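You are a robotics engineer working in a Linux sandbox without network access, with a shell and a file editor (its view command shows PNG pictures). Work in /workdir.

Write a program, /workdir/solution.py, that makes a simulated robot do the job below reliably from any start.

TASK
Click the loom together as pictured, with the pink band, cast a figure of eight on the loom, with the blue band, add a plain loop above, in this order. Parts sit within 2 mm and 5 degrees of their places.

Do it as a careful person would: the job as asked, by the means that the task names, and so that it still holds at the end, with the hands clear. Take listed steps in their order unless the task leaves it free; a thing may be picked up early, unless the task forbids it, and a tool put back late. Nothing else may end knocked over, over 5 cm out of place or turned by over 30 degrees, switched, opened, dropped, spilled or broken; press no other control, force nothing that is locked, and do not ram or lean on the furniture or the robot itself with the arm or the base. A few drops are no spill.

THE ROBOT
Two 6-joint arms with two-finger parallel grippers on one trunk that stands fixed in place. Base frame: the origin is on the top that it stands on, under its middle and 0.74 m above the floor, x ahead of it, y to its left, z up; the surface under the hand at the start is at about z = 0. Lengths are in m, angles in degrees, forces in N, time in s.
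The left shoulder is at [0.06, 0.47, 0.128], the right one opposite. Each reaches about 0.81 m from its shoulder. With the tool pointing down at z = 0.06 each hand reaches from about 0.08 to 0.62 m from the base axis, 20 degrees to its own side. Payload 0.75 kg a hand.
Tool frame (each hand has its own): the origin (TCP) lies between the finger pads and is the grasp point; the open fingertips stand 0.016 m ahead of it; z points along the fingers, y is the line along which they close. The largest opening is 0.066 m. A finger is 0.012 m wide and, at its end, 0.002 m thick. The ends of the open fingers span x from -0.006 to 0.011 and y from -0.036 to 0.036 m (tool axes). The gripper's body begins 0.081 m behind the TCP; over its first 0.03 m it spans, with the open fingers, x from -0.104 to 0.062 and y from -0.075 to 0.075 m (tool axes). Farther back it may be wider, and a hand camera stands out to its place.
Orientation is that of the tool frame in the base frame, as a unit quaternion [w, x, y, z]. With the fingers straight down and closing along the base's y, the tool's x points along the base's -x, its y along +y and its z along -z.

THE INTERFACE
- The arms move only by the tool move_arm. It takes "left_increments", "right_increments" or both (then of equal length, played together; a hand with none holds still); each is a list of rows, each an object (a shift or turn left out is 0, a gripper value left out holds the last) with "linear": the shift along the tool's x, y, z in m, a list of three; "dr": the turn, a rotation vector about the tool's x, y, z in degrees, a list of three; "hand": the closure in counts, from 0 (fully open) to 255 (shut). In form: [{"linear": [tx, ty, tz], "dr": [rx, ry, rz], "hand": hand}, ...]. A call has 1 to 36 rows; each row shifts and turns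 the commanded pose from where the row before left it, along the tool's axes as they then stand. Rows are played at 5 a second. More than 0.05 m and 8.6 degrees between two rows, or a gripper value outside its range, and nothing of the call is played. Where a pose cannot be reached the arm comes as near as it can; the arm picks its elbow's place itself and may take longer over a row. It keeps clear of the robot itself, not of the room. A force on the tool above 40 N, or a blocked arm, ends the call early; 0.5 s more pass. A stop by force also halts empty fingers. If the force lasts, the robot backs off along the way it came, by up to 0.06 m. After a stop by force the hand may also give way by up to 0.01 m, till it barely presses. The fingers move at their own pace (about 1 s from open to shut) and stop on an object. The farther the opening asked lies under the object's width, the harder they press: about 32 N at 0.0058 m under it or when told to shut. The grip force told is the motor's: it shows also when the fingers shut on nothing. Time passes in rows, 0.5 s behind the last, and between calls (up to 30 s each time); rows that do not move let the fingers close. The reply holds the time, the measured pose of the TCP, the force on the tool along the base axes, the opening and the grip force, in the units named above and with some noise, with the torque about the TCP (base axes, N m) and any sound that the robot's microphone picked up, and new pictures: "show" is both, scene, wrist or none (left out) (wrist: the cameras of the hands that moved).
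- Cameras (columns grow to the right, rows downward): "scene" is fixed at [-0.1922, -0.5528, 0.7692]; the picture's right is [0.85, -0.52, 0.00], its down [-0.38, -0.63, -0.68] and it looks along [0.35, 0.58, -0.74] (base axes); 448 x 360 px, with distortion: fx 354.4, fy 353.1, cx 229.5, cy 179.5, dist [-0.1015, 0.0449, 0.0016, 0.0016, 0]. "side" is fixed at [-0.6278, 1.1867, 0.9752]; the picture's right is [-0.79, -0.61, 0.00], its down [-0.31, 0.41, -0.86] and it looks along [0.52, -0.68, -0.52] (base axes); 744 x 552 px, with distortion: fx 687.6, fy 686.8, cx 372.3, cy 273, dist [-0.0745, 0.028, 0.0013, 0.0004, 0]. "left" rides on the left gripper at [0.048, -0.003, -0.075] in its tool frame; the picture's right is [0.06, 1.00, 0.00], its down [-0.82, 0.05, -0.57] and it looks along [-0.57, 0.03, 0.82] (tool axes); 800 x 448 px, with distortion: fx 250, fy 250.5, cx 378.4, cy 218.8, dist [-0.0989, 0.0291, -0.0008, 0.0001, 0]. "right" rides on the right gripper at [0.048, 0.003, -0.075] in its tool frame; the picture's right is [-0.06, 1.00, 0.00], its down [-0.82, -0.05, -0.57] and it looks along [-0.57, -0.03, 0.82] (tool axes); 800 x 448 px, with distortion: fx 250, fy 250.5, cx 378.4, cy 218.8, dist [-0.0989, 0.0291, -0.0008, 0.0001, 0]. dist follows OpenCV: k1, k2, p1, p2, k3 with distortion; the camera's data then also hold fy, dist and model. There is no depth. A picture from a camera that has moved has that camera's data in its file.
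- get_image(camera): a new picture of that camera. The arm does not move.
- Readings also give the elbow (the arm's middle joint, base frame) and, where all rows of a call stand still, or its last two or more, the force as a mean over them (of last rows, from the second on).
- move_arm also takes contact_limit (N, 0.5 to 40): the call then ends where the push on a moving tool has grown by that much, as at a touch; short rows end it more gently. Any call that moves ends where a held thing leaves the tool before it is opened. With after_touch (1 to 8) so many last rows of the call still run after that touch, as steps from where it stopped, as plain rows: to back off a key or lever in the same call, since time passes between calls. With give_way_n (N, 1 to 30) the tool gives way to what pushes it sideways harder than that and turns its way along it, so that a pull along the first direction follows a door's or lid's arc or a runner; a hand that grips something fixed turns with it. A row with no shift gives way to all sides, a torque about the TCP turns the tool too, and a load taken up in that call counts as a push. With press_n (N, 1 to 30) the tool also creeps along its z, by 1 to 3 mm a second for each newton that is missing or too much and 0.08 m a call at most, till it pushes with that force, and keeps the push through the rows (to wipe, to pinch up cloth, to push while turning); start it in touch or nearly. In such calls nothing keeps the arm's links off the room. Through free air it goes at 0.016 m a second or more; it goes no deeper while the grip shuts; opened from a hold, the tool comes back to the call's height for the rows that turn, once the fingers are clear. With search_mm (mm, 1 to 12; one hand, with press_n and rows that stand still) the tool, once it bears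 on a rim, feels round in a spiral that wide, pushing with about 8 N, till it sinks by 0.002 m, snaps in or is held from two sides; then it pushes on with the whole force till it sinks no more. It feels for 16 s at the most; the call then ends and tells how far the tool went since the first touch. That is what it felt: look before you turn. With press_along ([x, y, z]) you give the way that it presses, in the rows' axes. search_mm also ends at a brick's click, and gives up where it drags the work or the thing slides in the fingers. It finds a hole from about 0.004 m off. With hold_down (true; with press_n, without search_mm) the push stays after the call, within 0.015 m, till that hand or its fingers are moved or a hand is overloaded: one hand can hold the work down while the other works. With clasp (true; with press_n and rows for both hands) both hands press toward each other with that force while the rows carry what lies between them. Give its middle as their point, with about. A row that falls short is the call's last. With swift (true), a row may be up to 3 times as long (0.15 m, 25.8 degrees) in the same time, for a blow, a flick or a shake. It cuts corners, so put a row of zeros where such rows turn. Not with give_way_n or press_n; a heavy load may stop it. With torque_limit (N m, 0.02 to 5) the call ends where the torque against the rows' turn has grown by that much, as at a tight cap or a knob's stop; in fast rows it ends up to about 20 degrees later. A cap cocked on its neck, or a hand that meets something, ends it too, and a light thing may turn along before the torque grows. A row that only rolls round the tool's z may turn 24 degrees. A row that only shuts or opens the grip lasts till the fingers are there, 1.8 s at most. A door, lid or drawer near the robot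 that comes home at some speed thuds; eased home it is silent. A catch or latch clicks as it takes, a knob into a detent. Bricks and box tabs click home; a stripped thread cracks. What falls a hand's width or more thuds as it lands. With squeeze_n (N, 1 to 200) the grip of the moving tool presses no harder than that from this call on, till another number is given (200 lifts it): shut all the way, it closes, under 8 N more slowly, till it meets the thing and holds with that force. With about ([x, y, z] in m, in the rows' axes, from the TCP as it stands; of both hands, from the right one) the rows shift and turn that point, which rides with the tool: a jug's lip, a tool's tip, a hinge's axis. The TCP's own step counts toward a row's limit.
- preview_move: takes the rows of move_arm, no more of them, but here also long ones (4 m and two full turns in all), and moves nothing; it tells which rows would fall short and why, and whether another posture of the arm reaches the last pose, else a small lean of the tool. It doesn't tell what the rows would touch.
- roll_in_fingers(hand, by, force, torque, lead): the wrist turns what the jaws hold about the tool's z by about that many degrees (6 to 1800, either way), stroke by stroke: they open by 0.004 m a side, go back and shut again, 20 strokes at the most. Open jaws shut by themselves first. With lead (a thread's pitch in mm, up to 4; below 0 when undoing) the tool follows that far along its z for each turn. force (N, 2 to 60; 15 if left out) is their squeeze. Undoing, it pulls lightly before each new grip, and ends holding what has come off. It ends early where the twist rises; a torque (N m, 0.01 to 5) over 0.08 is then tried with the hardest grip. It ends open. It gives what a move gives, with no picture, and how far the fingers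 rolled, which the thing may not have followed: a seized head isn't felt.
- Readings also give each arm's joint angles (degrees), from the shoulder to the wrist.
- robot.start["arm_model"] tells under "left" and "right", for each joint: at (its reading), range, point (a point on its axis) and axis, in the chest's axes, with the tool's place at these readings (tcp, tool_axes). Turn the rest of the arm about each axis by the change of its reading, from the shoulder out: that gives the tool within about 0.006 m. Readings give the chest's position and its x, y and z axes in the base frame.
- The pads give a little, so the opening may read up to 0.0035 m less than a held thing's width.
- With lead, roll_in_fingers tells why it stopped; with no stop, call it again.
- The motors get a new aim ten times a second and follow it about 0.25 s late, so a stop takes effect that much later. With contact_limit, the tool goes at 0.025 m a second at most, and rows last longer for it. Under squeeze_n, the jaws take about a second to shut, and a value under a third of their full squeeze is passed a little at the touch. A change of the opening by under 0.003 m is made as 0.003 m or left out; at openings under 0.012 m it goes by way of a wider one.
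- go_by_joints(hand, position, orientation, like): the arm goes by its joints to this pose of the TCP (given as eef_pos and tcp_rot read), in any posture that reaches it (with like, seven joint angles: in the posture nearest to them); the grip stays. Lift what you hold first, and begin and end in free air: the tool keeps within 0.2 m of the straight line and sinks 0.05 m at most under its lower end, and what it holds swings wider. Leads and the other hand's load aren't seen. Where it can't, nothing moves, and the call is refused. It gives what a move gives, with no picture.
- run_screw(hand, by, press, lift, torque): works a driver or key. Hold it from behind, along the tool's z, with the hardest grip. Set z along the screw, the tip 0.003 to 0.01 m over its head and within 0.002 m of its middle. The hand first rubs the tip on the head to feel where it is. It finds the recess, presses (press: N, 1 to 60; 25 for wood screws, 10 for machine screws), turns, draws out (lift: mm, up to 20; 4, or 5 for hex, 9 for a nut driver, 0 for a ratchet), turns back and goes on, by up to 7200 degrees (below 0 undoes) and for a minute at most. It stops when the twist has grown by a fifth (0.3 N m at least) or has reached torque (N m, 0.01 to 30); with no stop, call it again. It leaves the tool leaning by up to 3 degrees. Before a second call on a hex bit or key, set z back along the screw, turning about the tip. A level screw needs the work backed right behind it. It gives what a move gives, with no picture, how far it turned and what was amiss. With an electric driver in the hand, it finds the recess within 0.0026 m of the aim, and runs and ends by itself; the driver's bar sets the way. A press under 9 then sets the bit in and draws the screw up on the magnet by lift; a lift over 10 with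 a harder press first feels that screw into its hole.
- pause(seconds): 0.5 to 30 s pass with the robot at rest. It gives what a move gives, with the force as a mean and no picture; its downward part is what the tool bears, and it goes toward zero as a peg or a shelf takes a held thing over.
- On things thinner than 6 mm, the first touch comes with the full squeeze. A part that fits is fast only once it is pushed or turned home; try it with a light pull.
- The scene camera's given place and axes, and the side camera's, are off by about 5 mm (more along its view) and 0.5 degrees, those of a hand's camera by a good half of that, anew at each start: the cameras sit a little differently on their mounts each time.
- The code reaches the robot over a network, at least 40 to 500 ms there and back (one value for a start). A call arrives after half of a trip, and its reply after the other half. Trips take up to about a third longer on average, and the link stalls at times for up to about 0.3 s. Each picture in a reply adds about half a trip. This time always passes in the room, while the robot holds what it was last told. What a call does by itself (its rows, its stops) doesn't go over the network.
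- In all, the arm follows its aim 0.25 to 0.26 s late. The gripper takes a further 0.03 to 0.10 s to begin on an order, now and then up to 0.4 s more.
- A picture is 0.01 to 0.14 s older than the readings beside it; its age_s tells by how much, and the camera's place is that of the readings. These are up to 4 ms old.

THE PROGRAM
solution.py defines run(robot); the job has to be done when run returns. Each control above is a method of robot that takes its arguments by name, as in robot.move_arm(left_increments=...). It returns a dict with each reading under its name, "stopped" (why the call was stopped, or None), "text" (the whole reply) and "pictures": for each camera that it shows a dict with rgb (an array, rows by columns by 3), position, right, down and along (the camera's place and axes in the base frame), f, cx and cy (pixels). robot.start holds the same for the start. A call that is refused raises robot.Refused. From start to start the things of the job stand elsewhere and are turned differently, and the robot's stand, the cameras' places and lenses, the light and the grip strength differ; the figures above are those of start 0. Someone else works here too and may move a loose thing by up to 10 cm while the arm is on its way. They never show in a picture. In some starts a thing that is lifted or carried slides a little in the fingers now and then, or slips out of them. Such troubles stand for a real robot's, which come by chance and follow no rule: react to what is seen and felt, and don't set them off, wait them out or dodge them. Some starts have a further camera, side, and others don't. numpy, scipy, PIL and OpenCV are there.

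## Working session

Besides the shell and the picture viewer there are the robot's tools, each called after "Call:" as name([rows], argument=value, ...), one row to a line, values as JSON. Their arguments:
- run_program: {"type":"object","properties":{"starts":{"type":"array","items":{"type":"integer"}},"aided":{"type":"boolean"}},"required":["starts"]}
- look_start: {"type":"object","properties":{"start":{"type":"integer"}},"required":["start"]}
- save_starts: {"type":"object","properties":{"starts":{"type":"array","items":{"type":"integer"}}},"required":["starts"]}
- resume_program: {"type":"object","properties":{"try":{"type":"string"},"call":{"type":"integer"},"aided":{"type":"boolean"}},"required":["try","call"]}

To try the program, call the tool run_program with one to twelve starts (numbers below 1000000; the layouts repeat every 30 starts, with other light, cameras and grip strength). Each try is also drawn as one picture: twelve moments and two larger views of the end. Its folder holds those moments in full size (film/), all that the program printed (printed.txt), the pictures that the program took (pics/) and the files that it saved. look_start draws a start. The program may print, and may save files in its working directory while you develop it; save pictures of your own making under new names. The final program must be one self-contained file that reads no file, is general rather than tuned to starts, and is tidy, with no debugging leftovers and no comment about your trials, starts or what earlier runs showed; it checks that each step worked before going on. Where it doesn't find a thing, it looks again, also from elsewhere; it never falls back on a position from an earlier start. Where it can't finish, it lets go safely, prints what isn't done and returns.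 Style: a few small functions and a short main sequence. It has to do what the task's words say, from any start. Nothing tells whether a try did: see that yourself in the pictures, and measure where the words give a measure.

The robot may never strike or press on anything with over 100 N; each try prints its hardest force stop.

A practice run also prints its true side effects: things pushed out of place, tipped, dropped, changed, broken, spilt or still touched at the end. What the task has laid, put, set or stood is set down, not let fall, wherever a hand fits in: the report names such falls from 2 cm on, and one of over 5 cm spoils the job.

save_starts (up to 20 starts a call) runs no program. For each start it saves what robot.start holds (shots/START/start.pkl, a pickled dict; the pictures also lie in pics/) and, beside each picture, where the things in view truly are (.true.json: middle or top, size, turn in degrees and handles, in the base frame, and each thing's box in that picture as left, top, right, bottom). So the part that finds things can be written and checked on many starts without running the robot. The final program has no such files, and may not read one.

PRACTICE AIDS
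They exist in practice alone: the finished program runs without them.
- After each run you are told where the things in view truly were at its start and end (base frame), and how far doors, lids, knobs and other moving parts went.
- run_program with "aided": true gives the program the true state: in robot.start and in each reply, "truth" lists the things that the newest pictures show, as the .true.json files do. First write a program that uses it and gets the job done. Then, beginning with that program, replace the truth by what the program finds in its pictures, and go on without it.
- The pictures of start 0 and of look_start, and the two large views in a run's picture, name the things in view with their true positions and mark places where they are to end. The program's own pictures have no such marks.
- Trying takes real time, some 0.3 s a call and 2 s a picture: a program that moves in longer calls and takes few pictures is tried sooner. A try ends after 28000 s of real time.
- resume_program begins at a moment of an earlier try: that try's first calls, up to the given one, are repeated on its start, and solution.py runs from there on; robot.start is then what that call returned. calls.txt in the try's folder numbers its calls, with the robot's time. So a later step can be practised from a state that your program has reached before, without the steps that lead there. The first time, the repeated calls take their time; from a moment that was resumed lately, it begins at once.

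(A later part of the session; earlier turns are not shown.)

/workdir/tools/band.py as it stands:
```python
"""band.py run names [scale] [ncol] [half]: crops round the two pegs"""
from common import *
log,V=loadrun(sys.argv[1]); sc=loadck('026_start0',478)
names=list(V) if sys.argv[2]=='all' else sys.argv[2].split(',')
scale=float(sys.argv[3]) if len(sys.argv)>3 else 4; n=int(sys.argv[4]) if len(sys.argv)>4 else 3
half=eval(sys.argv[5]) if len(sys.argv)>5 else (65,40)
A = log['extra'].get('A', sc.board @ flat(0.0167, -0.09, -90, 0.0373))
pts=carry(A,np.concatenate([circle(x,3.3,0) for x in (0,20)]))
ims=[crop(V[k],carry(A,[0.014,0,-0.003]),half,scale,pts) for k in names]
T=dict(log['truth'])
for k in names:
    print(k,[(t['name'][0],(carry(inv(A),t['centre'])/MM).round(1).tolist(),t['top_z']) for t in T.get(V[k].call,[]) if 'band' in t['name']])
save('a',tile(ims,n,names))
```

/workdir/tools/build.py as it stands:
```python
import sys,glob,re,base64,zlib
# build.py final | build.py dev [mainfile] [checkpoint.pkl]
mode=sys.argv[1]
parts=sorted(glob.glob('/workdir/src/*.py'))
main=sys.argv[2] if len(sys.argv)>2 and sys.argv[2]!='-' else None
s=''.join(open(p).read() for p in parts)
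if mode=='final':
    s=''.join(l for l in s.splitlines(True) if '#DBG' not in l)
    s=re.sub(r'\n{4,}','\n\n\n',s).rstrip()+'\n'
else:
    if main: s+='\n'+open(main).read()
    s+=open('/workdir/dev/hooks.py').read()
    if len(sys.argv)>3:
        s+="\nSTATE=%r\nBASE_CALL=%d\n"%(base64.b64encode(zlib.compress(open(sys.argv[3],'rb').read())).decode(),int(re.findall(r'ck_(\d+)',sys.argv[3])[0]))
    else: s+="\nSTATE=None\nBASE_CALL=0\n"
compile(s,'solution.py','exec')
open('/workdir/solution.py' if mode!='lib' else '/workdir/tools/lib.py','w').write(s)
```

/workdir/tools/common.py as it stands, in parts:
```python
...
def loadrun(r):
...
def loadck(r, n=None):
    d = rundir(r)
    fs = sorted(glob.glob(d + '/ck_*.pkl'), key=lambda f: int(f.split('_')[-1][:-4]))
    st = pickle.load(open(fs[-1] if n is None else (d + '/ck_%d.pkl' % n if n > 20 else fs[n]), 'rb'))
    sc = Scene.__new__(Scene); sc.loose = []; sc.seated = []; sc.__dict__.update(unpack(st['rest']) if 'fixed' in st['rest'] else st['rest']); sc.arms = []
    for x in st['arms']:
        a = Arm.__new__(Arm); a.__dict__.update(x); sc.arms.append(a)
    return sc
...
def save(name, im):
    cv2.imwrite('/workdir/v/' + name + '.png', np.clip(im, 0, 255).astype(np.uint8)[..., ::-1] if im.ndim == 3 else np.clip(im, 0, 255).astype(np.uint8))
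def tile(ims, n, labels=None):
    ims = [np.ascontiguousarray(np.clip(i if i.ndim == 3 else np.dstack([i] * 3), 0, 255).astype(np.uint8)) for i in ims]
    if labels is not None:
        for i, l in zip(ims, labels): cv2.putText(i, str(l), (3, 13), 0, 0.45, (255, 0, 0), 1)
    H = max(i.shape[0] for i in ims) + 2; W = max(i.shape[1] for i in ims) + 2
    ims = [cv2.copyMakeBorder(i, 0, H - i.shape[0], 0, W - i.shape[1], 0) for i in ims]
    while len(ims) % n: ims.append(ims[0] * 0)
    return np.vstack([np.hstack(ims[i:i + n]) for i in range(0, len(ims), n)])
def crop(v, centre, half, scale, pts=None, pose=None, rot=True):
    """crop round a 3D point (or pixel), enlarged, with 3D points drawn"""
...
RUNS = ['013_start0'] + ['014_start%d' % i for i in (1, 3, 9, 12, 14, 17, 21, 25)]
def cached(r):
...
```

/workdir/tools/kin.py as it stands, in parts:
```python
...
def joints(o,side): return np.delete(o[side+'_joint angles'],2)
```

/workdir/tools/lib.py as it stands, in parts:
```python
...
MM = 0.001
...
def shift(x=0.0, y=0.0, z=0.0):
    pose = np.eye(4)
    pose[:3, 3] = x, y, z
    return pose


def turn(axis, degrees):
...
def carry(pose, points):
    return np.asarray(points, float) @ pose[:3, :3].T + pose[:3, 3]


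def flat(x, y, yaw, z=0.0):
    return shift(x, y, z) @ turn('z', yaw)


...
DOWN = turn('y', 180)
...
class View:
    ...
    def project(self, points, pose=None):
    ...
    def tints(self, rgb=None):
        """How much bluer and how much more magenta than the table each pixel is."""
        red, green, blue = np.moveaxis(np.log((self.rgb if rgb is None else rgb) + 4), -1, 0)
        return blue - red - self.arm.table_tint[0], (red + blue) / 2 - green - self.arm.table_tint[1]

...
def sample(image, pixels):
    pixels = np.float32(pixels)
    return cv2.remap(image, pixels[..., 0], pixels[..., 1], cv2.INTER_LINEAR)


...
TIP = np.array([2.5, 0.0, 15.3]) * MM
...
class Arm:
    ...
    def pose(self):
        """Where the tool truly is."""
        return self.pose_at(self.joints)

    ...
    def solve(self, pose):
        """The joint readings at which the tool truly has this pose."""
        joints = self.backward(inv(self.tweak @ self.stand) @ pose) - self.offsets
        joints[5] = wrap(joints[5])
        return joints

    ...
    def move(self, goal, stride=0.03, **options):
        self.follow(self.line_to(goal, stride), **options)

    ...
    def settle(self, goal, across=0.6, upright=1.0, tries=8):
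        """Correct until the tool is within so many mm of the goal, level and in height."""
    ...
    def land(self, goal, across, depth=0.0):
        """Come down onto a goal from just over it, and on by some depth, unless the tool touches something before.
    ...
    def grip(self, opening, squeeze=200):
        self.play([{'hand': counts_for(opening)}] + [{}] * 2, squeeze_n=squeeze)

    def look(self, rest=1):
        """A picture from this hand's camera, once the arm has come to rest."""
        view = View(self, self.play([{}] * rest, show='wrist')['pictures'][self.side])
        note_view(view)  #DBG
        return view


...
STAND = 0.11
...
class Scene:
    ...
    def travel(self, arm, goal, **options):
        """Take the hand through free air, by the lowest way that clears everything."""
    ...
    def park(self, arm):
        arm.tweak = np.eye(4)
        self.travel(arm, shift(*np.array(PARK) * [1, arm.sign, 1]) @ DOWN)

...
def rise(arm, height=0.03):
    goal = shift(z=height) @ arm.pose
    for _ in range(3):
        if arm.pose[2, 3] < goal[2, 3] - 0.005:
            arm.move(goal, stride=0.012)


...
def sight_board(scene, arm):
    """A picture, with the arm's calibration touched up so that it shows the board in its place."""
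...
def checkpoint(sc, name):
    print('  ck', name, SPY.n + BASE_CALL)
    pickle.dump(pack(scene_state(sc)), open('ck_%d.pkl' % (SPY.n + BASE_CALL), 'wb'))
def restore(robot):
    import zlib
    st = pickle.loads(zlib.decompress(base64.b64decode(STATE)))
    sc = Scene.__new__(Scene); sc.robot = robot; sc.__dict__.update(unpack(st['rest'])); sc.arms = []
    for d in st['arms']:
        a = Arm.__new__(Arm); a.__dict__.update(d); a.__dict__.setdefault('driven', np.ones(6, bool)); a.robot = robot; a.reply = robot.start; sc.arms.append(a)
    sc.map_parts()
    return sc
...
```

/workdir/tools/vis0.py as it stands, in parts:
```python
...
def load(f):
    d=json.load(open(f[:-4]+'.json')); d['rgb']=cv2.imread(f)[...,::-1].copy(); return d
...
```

```bash
cd /workdir && cat > dev/m11.py <<'E'

def run(robot):
    sc = restore(robot); sc.park(sc.arms[0]); arm = sc.arms[1]
    def hand(frame, x, y, z, tilt=0, spin=0): return frame @ shift(x * MM, y * MM, z * MM) @ turn('y', tilt) @ turn('z', 90 + spin) @ DOWN @ shift(*-TIP)
    def rep(n, frame): print(n, carry(inv(frame) @ arm.pose, TIP) / MM, arm.force, arm.width, arm.joints[3:].round(), VIEWS[-1].name)
    A = sc.board @ flat(0.0167, -0.09, -90, 0.0373)
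    def go(x, y, z, spin=0, tilt=45, tol=1.0):
        t = hand(A, x, y, z, tilt, spin); arm.move(t, stride=0.005, rest=1); arm.settle(t, tol, tol, 4); arm.look(); rep((x, y, z), A)
    for side, twist in ((1, 180), (-1, 0)):
        band = sc.board @ flat(STAND, 0.026 * side, 0, 0.0233)
        g = hand(band, 0, 0, -2.5)
        sc.travel(arm, shift(z=0.04) @ g, opening=0.014); arm.move(shift(z=0.015) @ g); arm.settle(shift(z=0.015) @ g, 1, 2, 4)
        arm.move(shift(z=0.006) @ g, stride=0.004, rest=1); arm.land(g, 0.7)
        arm.grip(0); arm.look(); rep('shut', band)
        rise(arm, 0.04)
        sc.travel(arm, hand(A, 3, 0, 30, 45)); arm.settle(hand(A, 3, 0, 30, 45), 1, 2, 4); sight_board(sc, arm); rep('above', A)
        checkpoint(sc, 'band over A')
        go(2, 0, 14); go(2, 0, 4); go(12, 0, 4)
        if twist:
            for s in (60, 120, 180): go(12, 0, 5, s * (1 if arm.solve(hand(A, 12, 0, 5, 45, 60))[5] > arm.solve(hand(A, 12, 0, 5, 45, 0))[5] else -1), tol=3)
        go(27, 0, 4, twist); go(27, 0, -3, twist); go(27, 0, -10 if twist else -6, twist)
        checkpoint(sc, 'behind B')
        arm.grip(0.004); arm.look(); rep('open', A)
        z = -10 if twist else -6
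        go(31, 0, z + 1, twist, tol=3); go(38, 0, z + 6, twist, tol=3); go(38, 0, 30, twist, tol=3)
        sc.travel(arm, A @ shift(0.01, 0, 0.025) @ turn('z', 90) @ DOWN @ shift(-0.02), opening=0.04); arm.look()
        checkpoint(sc, 'cast')
E
python3 tools/build.py dev dev/m11.py runs/026_start0/ck_478.pkl
```

```text
(no output)
```

Call:
resume_program(try="026_start0", call=478, aided=true)

```text
start 0: the program ran to its end; ended at 857 s after 98 calls; force stops 0; side effects: none; picture: runs/029_start0/film.png
truly, at the start (base frame, m): cross piece middle [0.259, -0.112, 0.005], turned -147.0 degrees; cross piece middle [0.063, -0.325, 0.005], turned 63.0 degrees; cross piece middle [0.353, -0.039, 0.005], turned -43.0 degrees; cross piece middle [0.254, -0.192, 0.005], turned 102.0 degrees; peg bar middle [0.09, 0.2, 0.004], turned 172.0 degrees; peg bar middle [0.325, 0.124, 0.004], turned -117.0 degrees; peg bar middle [0.196, 0.273, 0.004], turned -77.0 degrees; peg bar middle [0.254, 0.211, 0.004], turned 84.0 degrees; loom board middle [0.185, -0.03, 0.009], turned -90.0 degrees; cast-on chart middle [0.449, -0.25, 0.089], turned -90.0 degrees; leaflet middle [0.505, 0.191, 0.133], turned -93.0 degrees
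truly, at the end (base frame, m): cross piece middle [0.185, 0.06, 0.019], turned 90.0 degrees; cross piece middle [0.185, -0.12, 0.019], turned -90.0 degrees; cross piece middle [0.185, -0.06, 0.019], turned -90.0 degrees; cross piece middle [0.185, 0.0, 0.019], turned -90.0 degrees; peg bar middle [0.202, 0.03, 0.026], turned -90.0 degrees; peg bar middle [0.168, 0.03, 0.026], turned -90.0 degrees; peg bar middle [0.202, -0.09, 0.026], turned -90.0 degrees; peg bar middle [0.168, -0.09, 0.026], turned -90.0 degrees; pink band middle [0.202, -0.131, 0.028]; loom board middle [0.185, -0.03, 0.009], turned -90.0 degrees; blue band middle [0.202, -0.13, 0.032]; cast-on chart middle [0.449, -0.25, 0.089], turned -90.0 degrees; leaflet middle [0.505, 0.191, 0.133], turned -93.0 degrees
shut [-0.63 -1.17 -3.81] [-1.39 -2.49  0.66] 0.0019 [ -3.  74. -26.] r1
  tweak 302 [-0.2  -0.97  0.23]
above [ 3.26  0.29 30.87] [-1.01 -0.24 -0.58] 0.0019 [ 75.  25. -13.] r2
  ck band over A 497
(2, 0, 14) [ 2.49  0.7  12.83] [0.82 0.28 1.18] 0.0019 [ 83.  23. -22.] r3
(2, 0, 4) [ 3.13 -0.21  2.97] [0.19 0.41 1.24] 0.0019 [ 87.  23. -26.] r4
(12, 0, 4) [12.72  0.39  3.44] [ 0.61 -0.12 -0.66] 0.0019 [ 88.  24. -28.] r5
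(12, 0, 5) [12.76 -1.38  4.66] [ 1.27  2.23 -1.86] 0.0019 [88. 24. 31.] r6
(12, 0, 5) [11.86 -0.03  5.82] [ 1.61  1.31 -2.28] 0.0019 [89. 24. 92.] r7
(12, 0, 5) [12.38 -2.17  2.79] [-2.02 -1.9  -0.12] 0.0019 [ 88.  24. 152.] r8
(27, 0, 4) [26.76  0.21  3.9 ] [ 0.23  1.49 -0.36] 0.0019 [ 87.  25. 151.] r9
(27, 0, -3) [27.1   0.2  -2.68] [-1.44  0.59 -0.75] 0.0019 [ 92.  26. 146.] r10
(27, 0, -10) [ 27.53   0.36 -10.68] [0.61 0.99 1.62] 0.0019 [ 96.  26. 142.] r11
  ck behind B 519
open [ 28.86  -0.77 -13.11] [ 0.06 -0.45  0.94] 0.0038 [ 96.  26. 142.] r12
(31, 0, -9) [32.01 -0.4  -8.72] [ 1.83  2.69 -1.79] 0.0038 [ 94.  26. 143.] r13
(38, 0, -4) [38.43 -0.39 -2.83] [ 1.71  2.96 -1.85] 0.0038 [ 91.  27. 146.] r14
(38, 0, 30) [38.12 -0.29 30.73] [-0.28 -0.37 -2.29] 0.0038 [ 74.  28. 165.] r15
  ck cast 529
shut [-0.73 -1.37 -4.27] [-1.21 -1.98  0.45] 0.0019 [ -3.  66. -28.] r17
  tweak 303 [-0.15 -0.04 -0.  ]
above [ 2.51 -0.54 30.59] [-1.3  -1.17 -0.51] 0.0019 [ 73.  25. -11.] r18
  ck band over A 546
(2, 0, 14) [ 2.57 -0.48 14.47] [ 1.88  2.67 -1.62] 0.0019 [ 81.  24. -20.] r19
(2, 0, 4) [2.2  0.13 3.19] [ 0.99  0.21 -0.67] 0.0019 [ 87.  24. -26.] r20
(12, 0, 4) [12.17 -0.69  4.4 ] [ 1.46  3.58 -1.75] 0.0019 [ 87.  25. -27.] r21
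(27, 0, 4) [26.46 -0.1   4.83] [ 0.4   1.88 -0.36] 0.0019 [ 86.  26. -29.] r22
(27, 0, -3) [27.15 -0.06 -3.86] [-0.49  1.48  1.21] 0.0019 [ 91.  26. -34.] r23
(27, 0, -6) [26.5   0.54 -5.56] [0.16 2.29 0.03] 0.0019 [ 92.  26. -35.] r24
  ck behind B 566
open [27.6   1.79 -5.74] [ 0.39  0.15 -0.44] 0.0038 [ 92.  26. -35.] r25
(31, 0, -5) [32.46 -0.17 -4.77] [ 2.59  2.66 -1.54] 0.0038 [ 91.  27. -34.] r26
(38, 0, 0) [39.49 -0.76 -0.56] [ 2.09  3.14 -1.15] 0.0038 [ 88.  27. -32.] r27
(38, 0, 30) [39.57 -1.49 29.83] [-1.   -0.04 -2.43] 0.0038 [ 72.  28. -14.] r28
  ck cast 576
cpu 1
```

```bash
cd /workdir && python3 tools/band.py 029_start0 r2,r3,r4,r5,r6,r7,r8,r9,r10,r11,r12,r13,r14,r15,r16 3 4 "(65,48)"
```

```text
r2 [('p', [-0.8, 2.8, 26.7], 0.07), ('b', [-61.9, 94.8, -22.3], 0.023)]
r3 [('p', [-0.8, 2.8, 8.7], 0.052), ('b', [-61.9, 94.8, -22.3], 0.023)]
r4 [('p', [-0.8, 2.8, -1.3], 0.042), ('b', [-61.9, 94.8, -22.3], 0.023)]
r5 [('p', [7.2, 2.8, 0.7], 0.043), ('b', [-61.9, 94.8, -22.3], 0.023)]
r6 [('p', [8.3, 1.8, 0.7], 0.046), ('b', [-61.9, 94.8, -22.3], 0.023)]
r7 [('p', [7.3, 1.8, 1.7], 0.047), ('b', [-61.9, 94.8, -22.3], 0.023)]
r8 [('p', [7.3, -0.2, 0.7], 0.042), ('b', [-61.9, 94.8, -22.3], 0.023)]
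r9 [('p', [16.3, 1.8, 1.7], 0.043), ('b', [-61.9, 94.8, -22.3], 0.023)]
r10 [('p', [16.3, 1.8, -3.3], 0.037), ('b', [-61.9, 94.8, -22.3], 0.023)]
r11 [('p', [17.3, 1.8, -8.3], 0.031), ('b', [-61.9, 94.8, -22.3], 0.023)]
r12 [('p', [13.3, 1.8, -8.3], 0.03), ('b', [-61.9, 94.8, -22.3], 0.023)]
r13 [('p', [13.3, 1.8, -8.3], 0.03), ('b', [-61.9, 94.8, -22.3], 0.023)]
r14 [('p', [13.3, 1.8, -8.3], 0.03), ('b', [-61.9, 94.8, -22.3], 0.023)]
r15 [('p', [13.3, 1.8, -8.3], 0.03), ('b', [-61.9, 94.8, -22.3], 0.023)]
r16 [('p', [13.3, 1.8, -8.3], 0.03), ('b', [-61.9, 94.8, -22.3], 0.023)]
```

View /workdir/v/a.png

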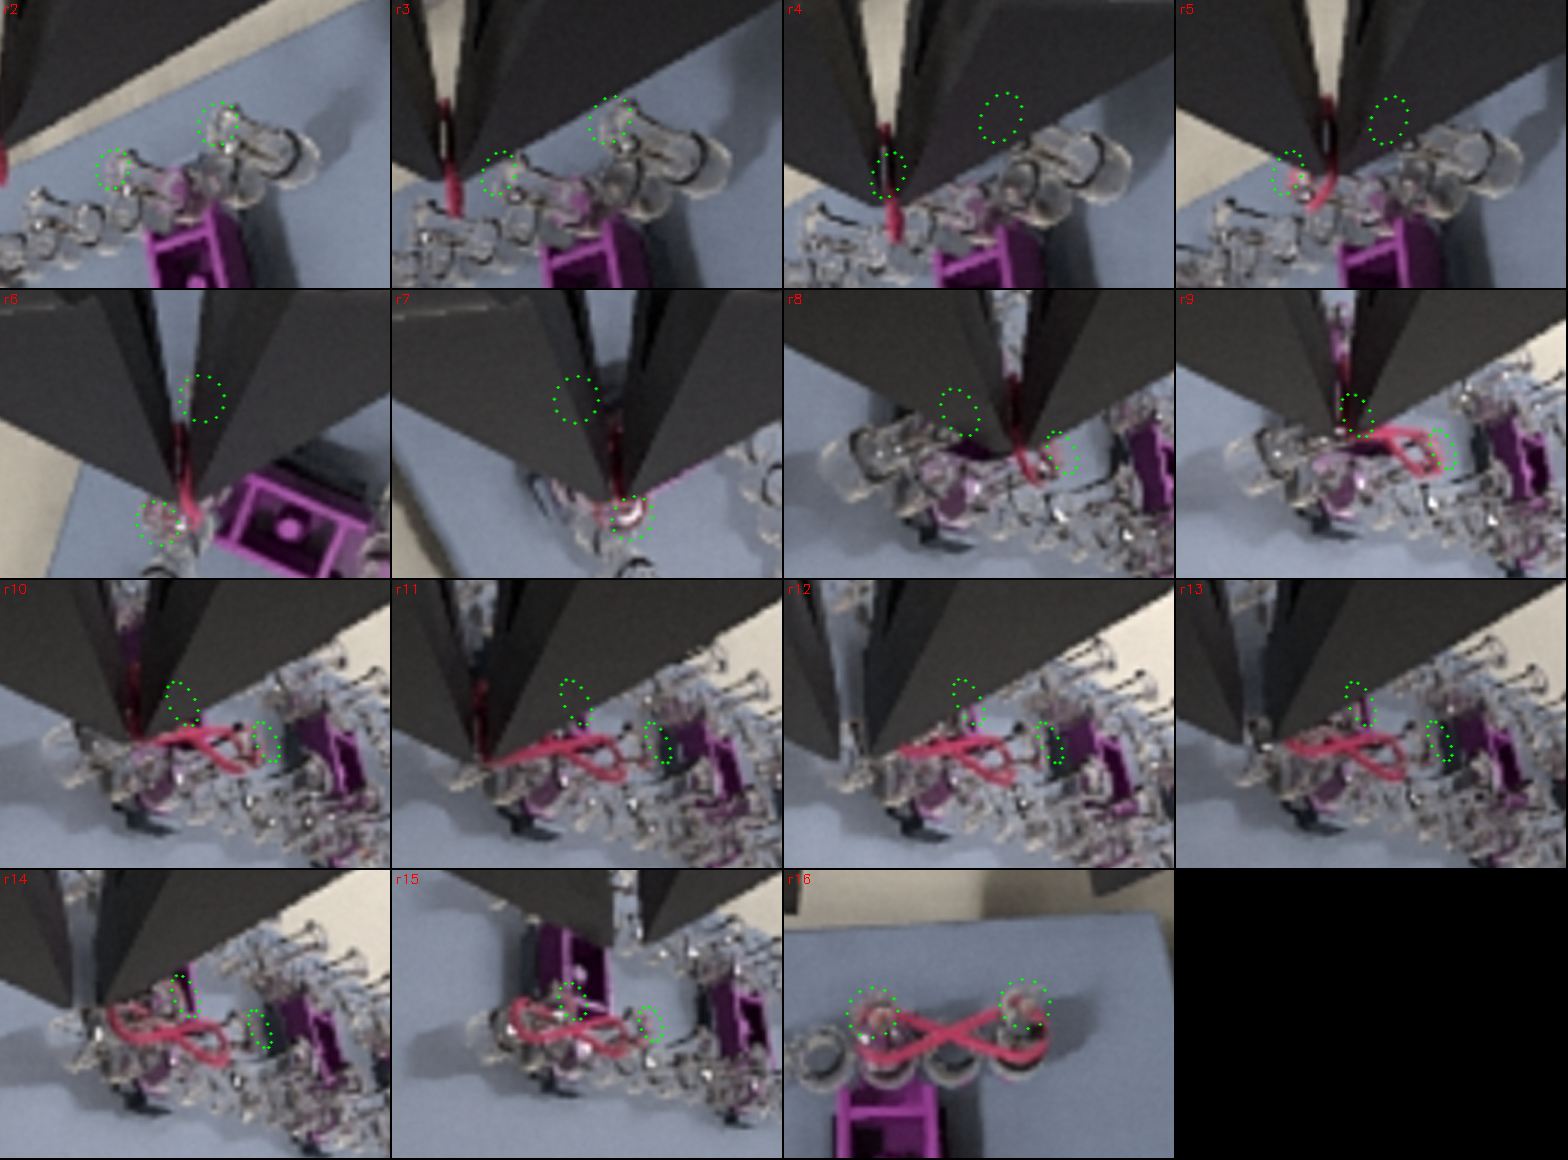

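```bash
cd /workdir && python3 tools/band.py 029_start0 r20,r21,r22,r23,r24,r25,r26,r28,r29 4 3 "(65,40)"; python3 - <<'E'
import pickle
log=pickle.load(open('/workdir/runs/029_start0/log.pkl','rb'))
print([x for x in log['truth'][-1][1] if 'band' in x['name']])
E
```

```text
r20 [('p', [13.3, 1.8, -8.3], 0.03), ('b', [0.2, 2.8, 0.7], 0.044)]
r21 [('p', [13.3, 1.8, -9.3], 0.03), ('b', [7.3, 1.8, 1.7], 0.045)]
r22 [('p', [13.3, 1.8, -9.3], 0.03), ('b', [17.3, 1.8, 2.7], 0.045)]
r23 [('p', [13.3, 1.8, -9.3], 0.03), ('b', [18.3, 1.8, -3.3], 0.037)]
r24 [('p', [13.3, 1.8, -9.3], 0.03), ('b', [17.3, 1.8, -5.3], 0.035)]
r25 [('p', [13.3, 1.8, -9.3], 0.03), ('b', [12.3, 1.8, -5.3], 0.033)]
r26 [('p', [13.3, 1.8, -9.3], 0.03), ('b', [12.3, 1.8, -5.3], 0.033)]
r28 [('p', [13.3, 1.8, -9.3], 0.03), ('b', [12.3, 1.8, -5.3], 0.033)]
r29 [('p', [13.3, 1.8, -9.3], 0.03), ('b', [12.3, 1.8, -5.3], 0.033)]
[{'name': 'pink band', 'centre': [0.202, -0.131, 0.028], 'corners': [[0.199, -0.118, 0.03], [0.199, -0.142, 0.027], [0.205, -0.142, 0.027], [0.203, -0.117, 0.03]], 'top_z': 0.03}, {'name': 'blue band', 'centre': [0.202, -0.13, 0.032], 'corners': [[0.2, -0.117, 0.031], [0.199, -0.142, 0.033], [0.205, -0.141, 0.032], [0.204, -0.117, 0.031]], 'top_z': 0.033}]
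```

View /workdir/v/a.png

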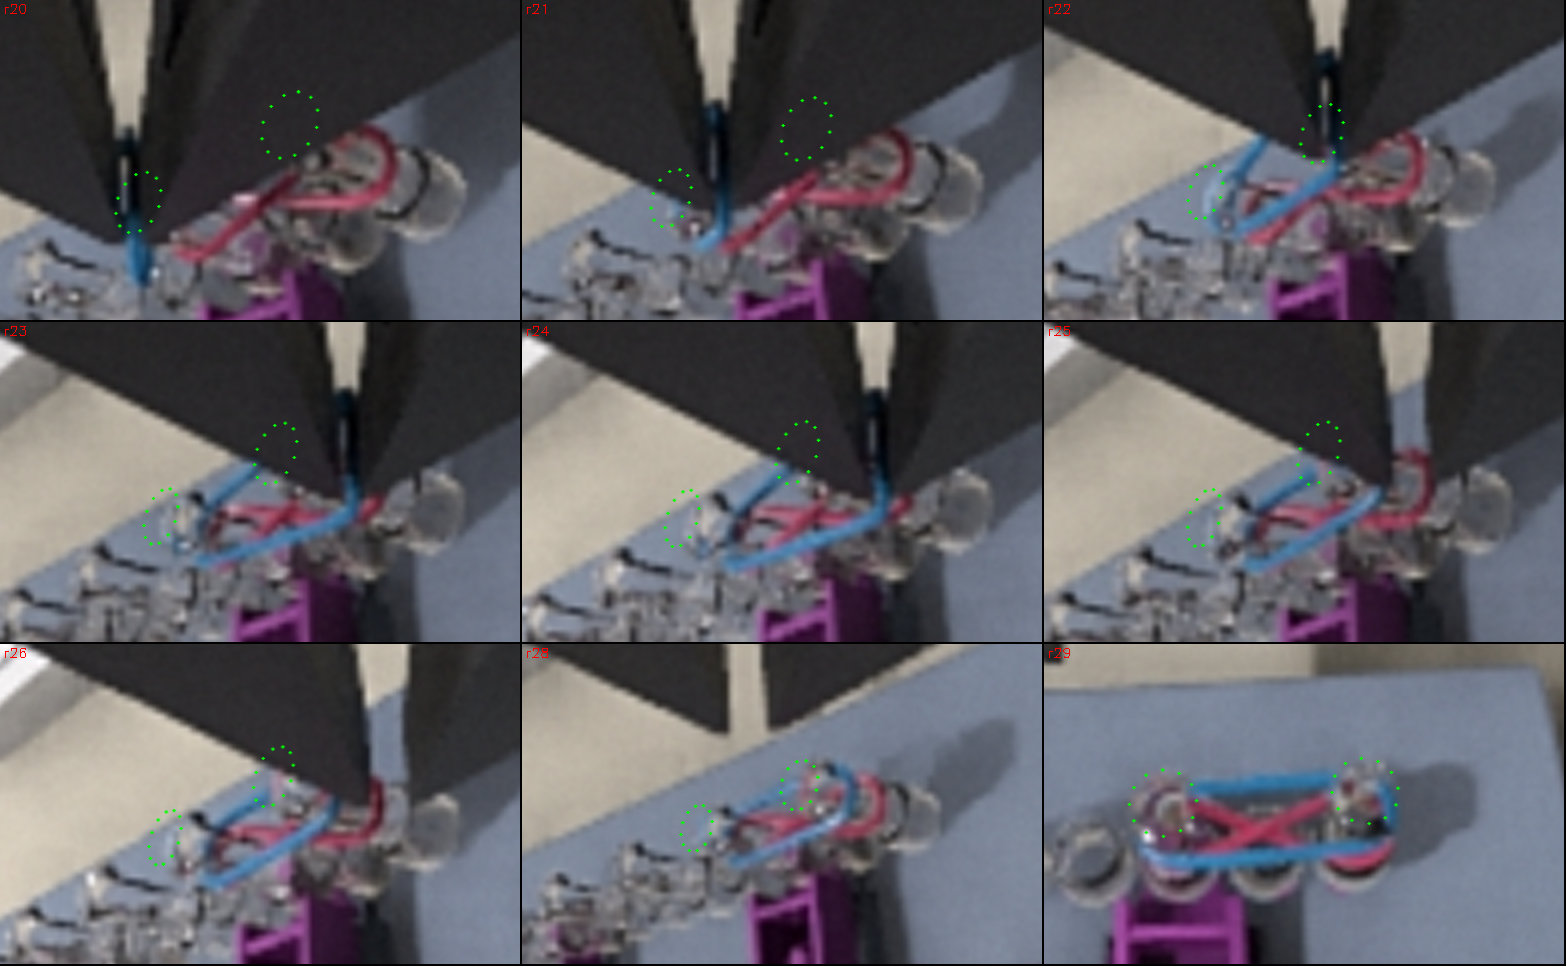

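```bash
cd /workdir && cat > tools/t39.py <<'E'
from common import *
def sat(x): return np.clip(x,0,1)*255
ims=[]
def add(v,c,half=(45,28),s=3):
    b,m=v.tints()
    pink=np.minimum(-b/0.3,m/0.5); blue=np.minimum((b-0.55)/0.4,(0.25-m)/0.2)
    import copy
    for im in (v.rgb,np.dstack([sat(pink),sat(blue)*0.6,sat(blue)])):
        w=copy.copy(v); w.rgb=np.float32(im); ims.append(crop(w,c,half,s))
log,V=loadrun('029_start0'); sc=loadck('026_start0',478); A=sc.board @ flat(0.0167, -0.09, -90, 0.0373)
for k in ('r9','r22','r29'): add(V[k],carry(A,[0.012,0,-0.005]))
for r in RUNS:
    log,V,sc,views=cached(r); p=carry(sc.board,[STAND,0,0.018])
    ok=[v for v in views if sample(v.free,v.project(carry(sc.board,[[STAND,s*0.03,0.018] for s in(-1,1)]))[None]).min()>0.99]
    v=min(ok,key=lambda v:norm(v.pose[:3,3]-p)); add(v,p,(67,42),2)
save('a',tile(ims,6))
E
python3 tools/t39.py
```

```text
(no output)
```

View /workdir/v/a.png

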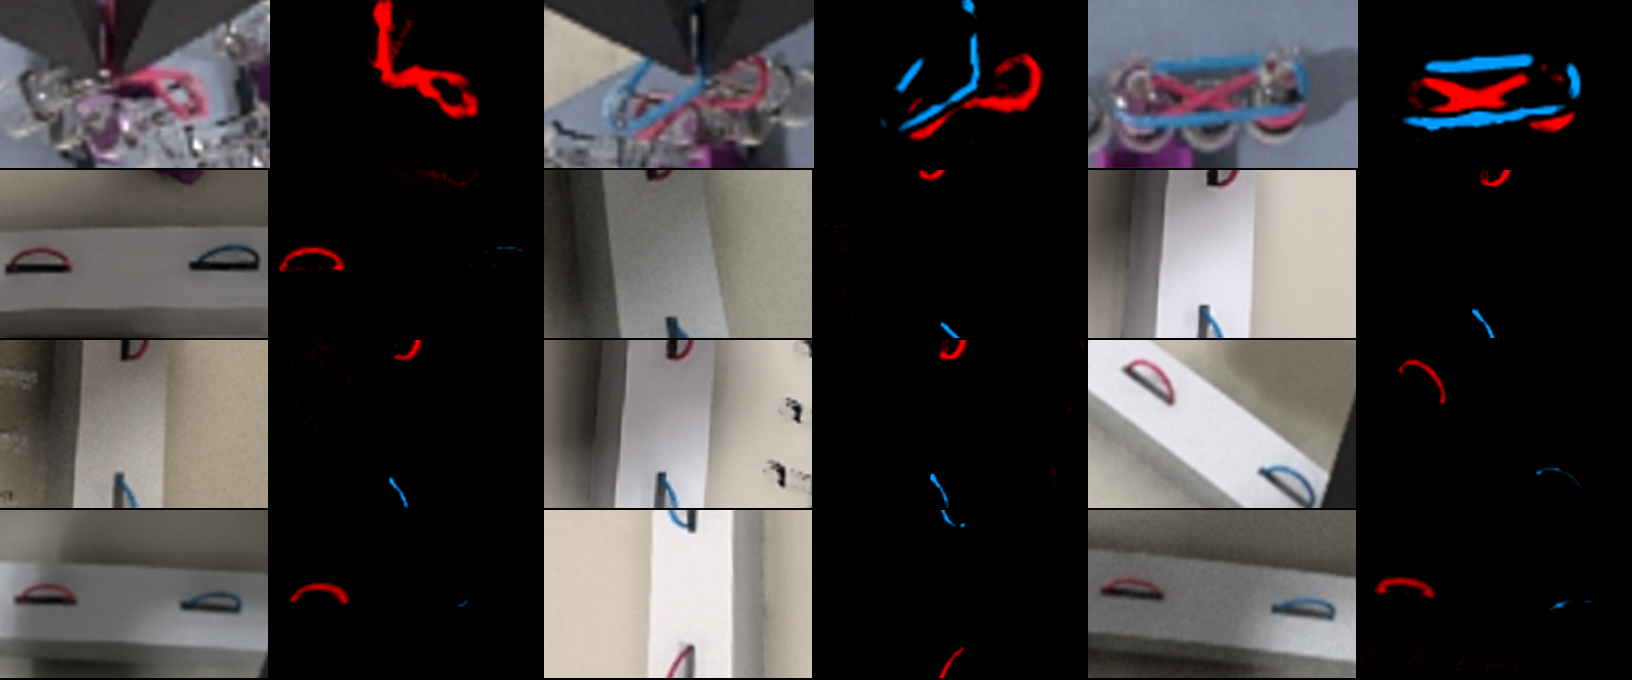

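```bash
cd /workdir && wc -l src/* dev/m8.py dev/m11.py dev/hooks.py && cat src/10_geometry.py src/20_view.py
```

```text
   74 src/10_geometry.py
  155 src/20_view.py
  153 src/25_parts.py
  253 src/30_arm.py
  246 src/40_scene.py
  280 src/50_handling.py
   29 dev/m8.py
   27 dev/m11.py
   58 dev/hooks.py
 1275 total
"""Click a band loom together and cast two bands on it.

The arms first calibrate themselves on the loom board.  After that every part is
found with a hand camera, measured again in the fingers, and checked once it is set.
Poses are 4x4 matrices in the base frame; lengths are metres and angles degrees.
"""
from collections import namedtuple
from functools import cached_property
from itertools import islice

import cv2
import numpy as np
from numpy.linalg import inv, norm
from scipy import ndimage
from scipy.optimize import least_squares, minimize
from scipy.spatial.transform import Rotation

MM = 0.001
UNITS = np.array([MM] * 3 + [np.pi / 180] * 3)


class Trouble(Exception):
    """A step did not work."""


# ---------------------------------------------------------------- geometry

def shift(x=0.0, y=0.0, z=0.0):
    pose = np.eye(4)
    pose[:3, 3] = x, y, z
    return pose


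def turn(axis, degrees):
    i, j = {'x': (1, 2), 'y': (2, 0), 'z': (0, 1)}[axis]
    pose = np.eye(4)
    pose[i, i] = pose[j, j] = np.cos(np.radians(degrees))
    pose[j, i] = np.sin(np.radians(degrees))
    pose[i, j] = -pose[j, i]
    return pose


def nudge(step):
    """The pose of a step of three shifts (mm) and a rotation vector (degrees)."""
    step = np.asarray(step, float) * UNITS
    pose = shift(*step[:3])
    pose[:3, :3] = cv2.Rodrigues(step[3:])[0]
    return pose


def step_between(a, b):
    """The step, in the axes of a, that leads from a to b."""
    pose = inv(a) @ b
    return np.r_[pose[:3, 3], Rotation.from_matrix(pose[:3, :3]).as_rotvec()] / UNITS


def carry(pose, points):
    return np.asarray(points, float) @ pose[:3, :3].T + pose[:3, 3]


def flat(x, y, yaw, z=0.0):
    return shift(x, y, z) @ turn('z', yaw)


def yaw_of(pose):
    return np.degrees(np.arctan2(pose[1, 0], pose[0, 0]))


def wrap(degrees):
    return (degrees + 180) % 360 - 180


DOWN = turn('y', 180)


# ---------------------------------------------------------------- pictures

# Silhouette edges of one finger near its tip: two ends and the outward side (tool axes, mm).
FINGER_EDGES = np.array([[[9.0, 1.5, 16.0], [14.34, 12.34, -10.0], [1, 1, 0]],
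                         [[-1.44, -0.03, 16.0], [-16.0, 4.02, -24.0], [0, -1, 0]]]) * MM


class View:
    """A hand camera's picture and where it was taken from."""

    def __init__(self, arm, picture):
        self.arm, self.joints, self.width = arm, arm.joints.copy(), arm.width
        self.rgb = picture['rgb'].astype(np.float32)
        self.matrix = np.array([[picture['f'], 0, picture['cx']],
                                [0, picture.get('fy', picture['f']), picture['cy']], [0, 0, 1]])
        self.dist = np.array(picture.get('dist', np.zeros(5)), float)
        self.pose = arm.pose @ arm.mount

    def project(self, points, pose=None):
        local = carry(inv(self.pose if pose is None else pose), points)
        depth = np.maximum(local[..., 2], 1e-3)
        x, y = np.clip(local[..., 0] / depth, -3, 3), np.clip(local[..., 1] / depth, -3, 3)
        k1, k2, p1, p2, k3 = self.dist
        r = x * x + y * y
        gain = 1 + r * (k1 + r * (k2 + r * k3))
        bent = np.stack([x * gain + 2 * p1 * x * y + p2 * (r + 2 * x * x),
                         y * gain + p1 * (r + 2 * y * y) + 2 * p2 * x * y], -1)
        return bent * self.matrix[[0, 1], [0, 1]] + self.matrix[:2, 2]

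    def on_plane(self, pixels, height):
        """Where the rays through these pixels meet a level plane."""
        rays = cv2.undistortPointsIter(np.array(pixels, float).reshape(-1, 1, 2), self.matrix, self.dist,
                                       None, None, (cv2.TERM_CRITERIA_COUNT, 30, 0)).reshape(-1, 2)
        rays = np.c_[rays, np.ones(len(rays))] @ self.pose[:3, :3].T
        return self.pose[:3, 3] + rays * (height - self.pose[2, 3]) / np.minimum(rays[:, 2:], -1e-3)

    def tints(self, rgb=None):
        """How much bluer and how much more magenta than the table each pixel is."""
        red, green, blue = np.moveaxis(np.log((self.rgb if rgb is None else rgb) + 4), -1, 0)
        return blue - red - self.arm.table_tint[0], (red + blue) / 2 - green - self.arm.table_tint[1]

    @cached_property
    def free(self):
        """The pixels that the hand's own fingers do not cover."""
        rows, columns = self.rgb.shape[:2]
        hidden = np.zeros((rows, columns), np.uint8)
        (tip, outer, _), (heel, inner, _) = FINGER_EDGES
        for side in (-1, 1):
            points = (np.array([inner, heel, tip * [0.8, 0, 1.05], outer]) + [0, self.width / 2, 0]) * [1, side, 1]
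            a, b, c, d = self.project(points, self.arm.mount)
            border = columns * (side > 0)
            outline = [a + (a - b) * 3, a, b, c, d, [border, d[1] - 15], [border, 2 * rows]]
            cv2.fillPoly(hidden, [np.int32(outline)], 1)
        return np.float32(1 - cv2.dilate(hidden, np.ones((7, 7), np.uint8)))


def sample(image, pixels):
    pixels = np.float32(pixels)
    return cv2.remap(image, pixels[..., 0], pixels[..., 1], cv2.INTER_LINEAR)


def find_edges(view, pose, points, tangents, outward, reach, judge):
    """Search across projected model edges for the step that judge(colours) describes.

    judge gives a level that is high inside, and which samples may be inside and outside.
    """
    pixels = view.project(points, pose)
    along = view.project(points + 1e-4 * tangents, pose) - pixels
    normals = along[:, ::-1] * [1, -1] / (norm(along, axis=1, keepdims=True) + 1e-12)
    normals *= np.sign(((view.project(points + 1e-4 * outward, pose) - pixels) * normals).sum(1))[:, None]
    steps = np.arange(-reach - 3, reach + 3.1, 0.5)
    level, inside, outside = judge(sample(view.rgb, pixels[:, None] + steps[:, None] * normals[:, None]))
    drop = (level[:, 4:-8] - level[:, 8:-4]) * (inside[:, :-12] & outside[:, 12:])
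    best, rows = drop.argmax(1), np.arange(len(points))
    ramp = level[rows[:, None], best[:, None] + np.arange(13)]
    share = np.clip((ramp - ramp[:, -1:]) / (ramp[:, :1] - ramp[:, -1:] + 1e-9), 0, 1)
    found = pixels + normals * (steps[best] + 0.5 * (share.sum(1) - 0.5))[:, None]
    good = (drop[rows, best] > 0.08) & (found > 6).all(1) & (found < np.array(view.rgb.shape[1::-1]) - 6).all(1)
    return points[good], found[good], normals[good]


def fit_camera(view, start, hinge, doubt, reaches, outline, judge):
    """The camera pose that lays outline(pose) on the picture's edges, its information and the edges' count.

    The fit steps from start about the frame hinge, by about as much as doubt allows.
    """
    def posed(step):
        return hinge @ nudge(step) @ inv(hinge) @ start

    step, information, count = np.zeros(6), np.zeros((6, 6)), 0
    prior = np.diag(1 / np.asarray(doubt, float) ** 2)
    for reach in reaches:
        points, found, normals = find_edges(view, posed(step), *outline(posed(step)), reach, judge)
        if len(points) < 10:
            return start, np.zeros((6, 6)), 0
        for _ in range(3):
            miss = [((view.project(points, posed(step + change)) - found) * normals).sum(1)
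                    for change in np.r_[np.zeros((1, 6)), np.eye(6) * 0.01]]
            slope = (np.array(miss[1:]) - miss[0]) / 0.01
            weight = 1 / ((reach / 4) ** 2 + miss[0] ** 2)
            information = slope * weight @ slope.T
            step = step - np.linalg.solve(information + prior, slope * weight @ miss[0] + prior @ step)
        count = int((abs(miss[0]) < 1).sum())
    view.last = points, found, miss[0]  #DBG
    return posed(step), information, count


def fit_fingers(view, start):
    """The camera's pose in the tool frame, from the outline of the fingers."""
    points, tangents, outward = [], [], []
    for a, b, out in FINGER_EDGES:
        for mirror in ([1, 1, 1], [1, -1, 1]):
            for t in np.linspace(0.08, 1, 20):
                points.append((a + t * (b - a) + [0, view.width / 2, 0]) * mirror)
                tangents.append((b - a) / norm(b - a) * mirror)
                outward.append(out / MM * mirror)

    def judge(colours):
        light = colours.mean(-1)
        return -light / 200, light < 85, light > 95

    model = np.array(points), np.array(tangents), np.array(outward)
    return fit_camera(view, start, start, [3, 3, 5, 0.5, 0.5, 0.5], (30, 15, 8, 4, 2, 2), lambda _: model, judge)


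BOARD_HALF = np.array([0.0421, 0.1402])
BOARD_TOP, BOARD_ROUNDING = 0.01, 0.0027


def fit_board(view, start, doubt, reaches):
    """The camera's pose in the board's frame, from the board's outline."""
    def outline(pose):
        points, tangents, outward = [], [], []
        for axis, (across, along) in enumerate((np.eye(3)[:2], np.eye(3)[1::-1])):
            spots = np.arange(4 * MM - BOARD_HALF[1 - axis], BOARD_HALF[1 - axis] - 3 * MM, 2 * MM)
            spots = spots[abs(spots) > 15 * MM * axis]
            for side in (-1, 1):
                slant = np.arctan2(BOARD_HALF[axis] - side * pose[axis, 3], pose[2, 3] - BOARD_TOP)
                inset, drop = BOARD_ROUNDING * (1 - np.array([np.cos(slant), np.sin(slant)]))
                inset, height = (inset, BOARD_TOP - drop) if slant > 0 else (0.7 * MM, 0.5 * MM)
                edge = side * across * (BOARD_HALF[axis] - inset) + [0, 0, height]
                points += list(edge + spots[:, None] * along)
                tangents += [along] * len(spots)
                outward += [side * across] * len(spots)
        return np.array(points), np.array(tangents), np.array(outward)

    def judge(colours):
        blue, magenta = view.tints(colours)
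        light = colours.mean(-1)
        plain = abs(magenta) < 0.2
        return blue, (blue > 0.28) & plain & (light > 30), (blue < 0.14) & plain & (light > 50)

    return fit_camera(view, start, start, doubt, reaches, outline, judge)
```

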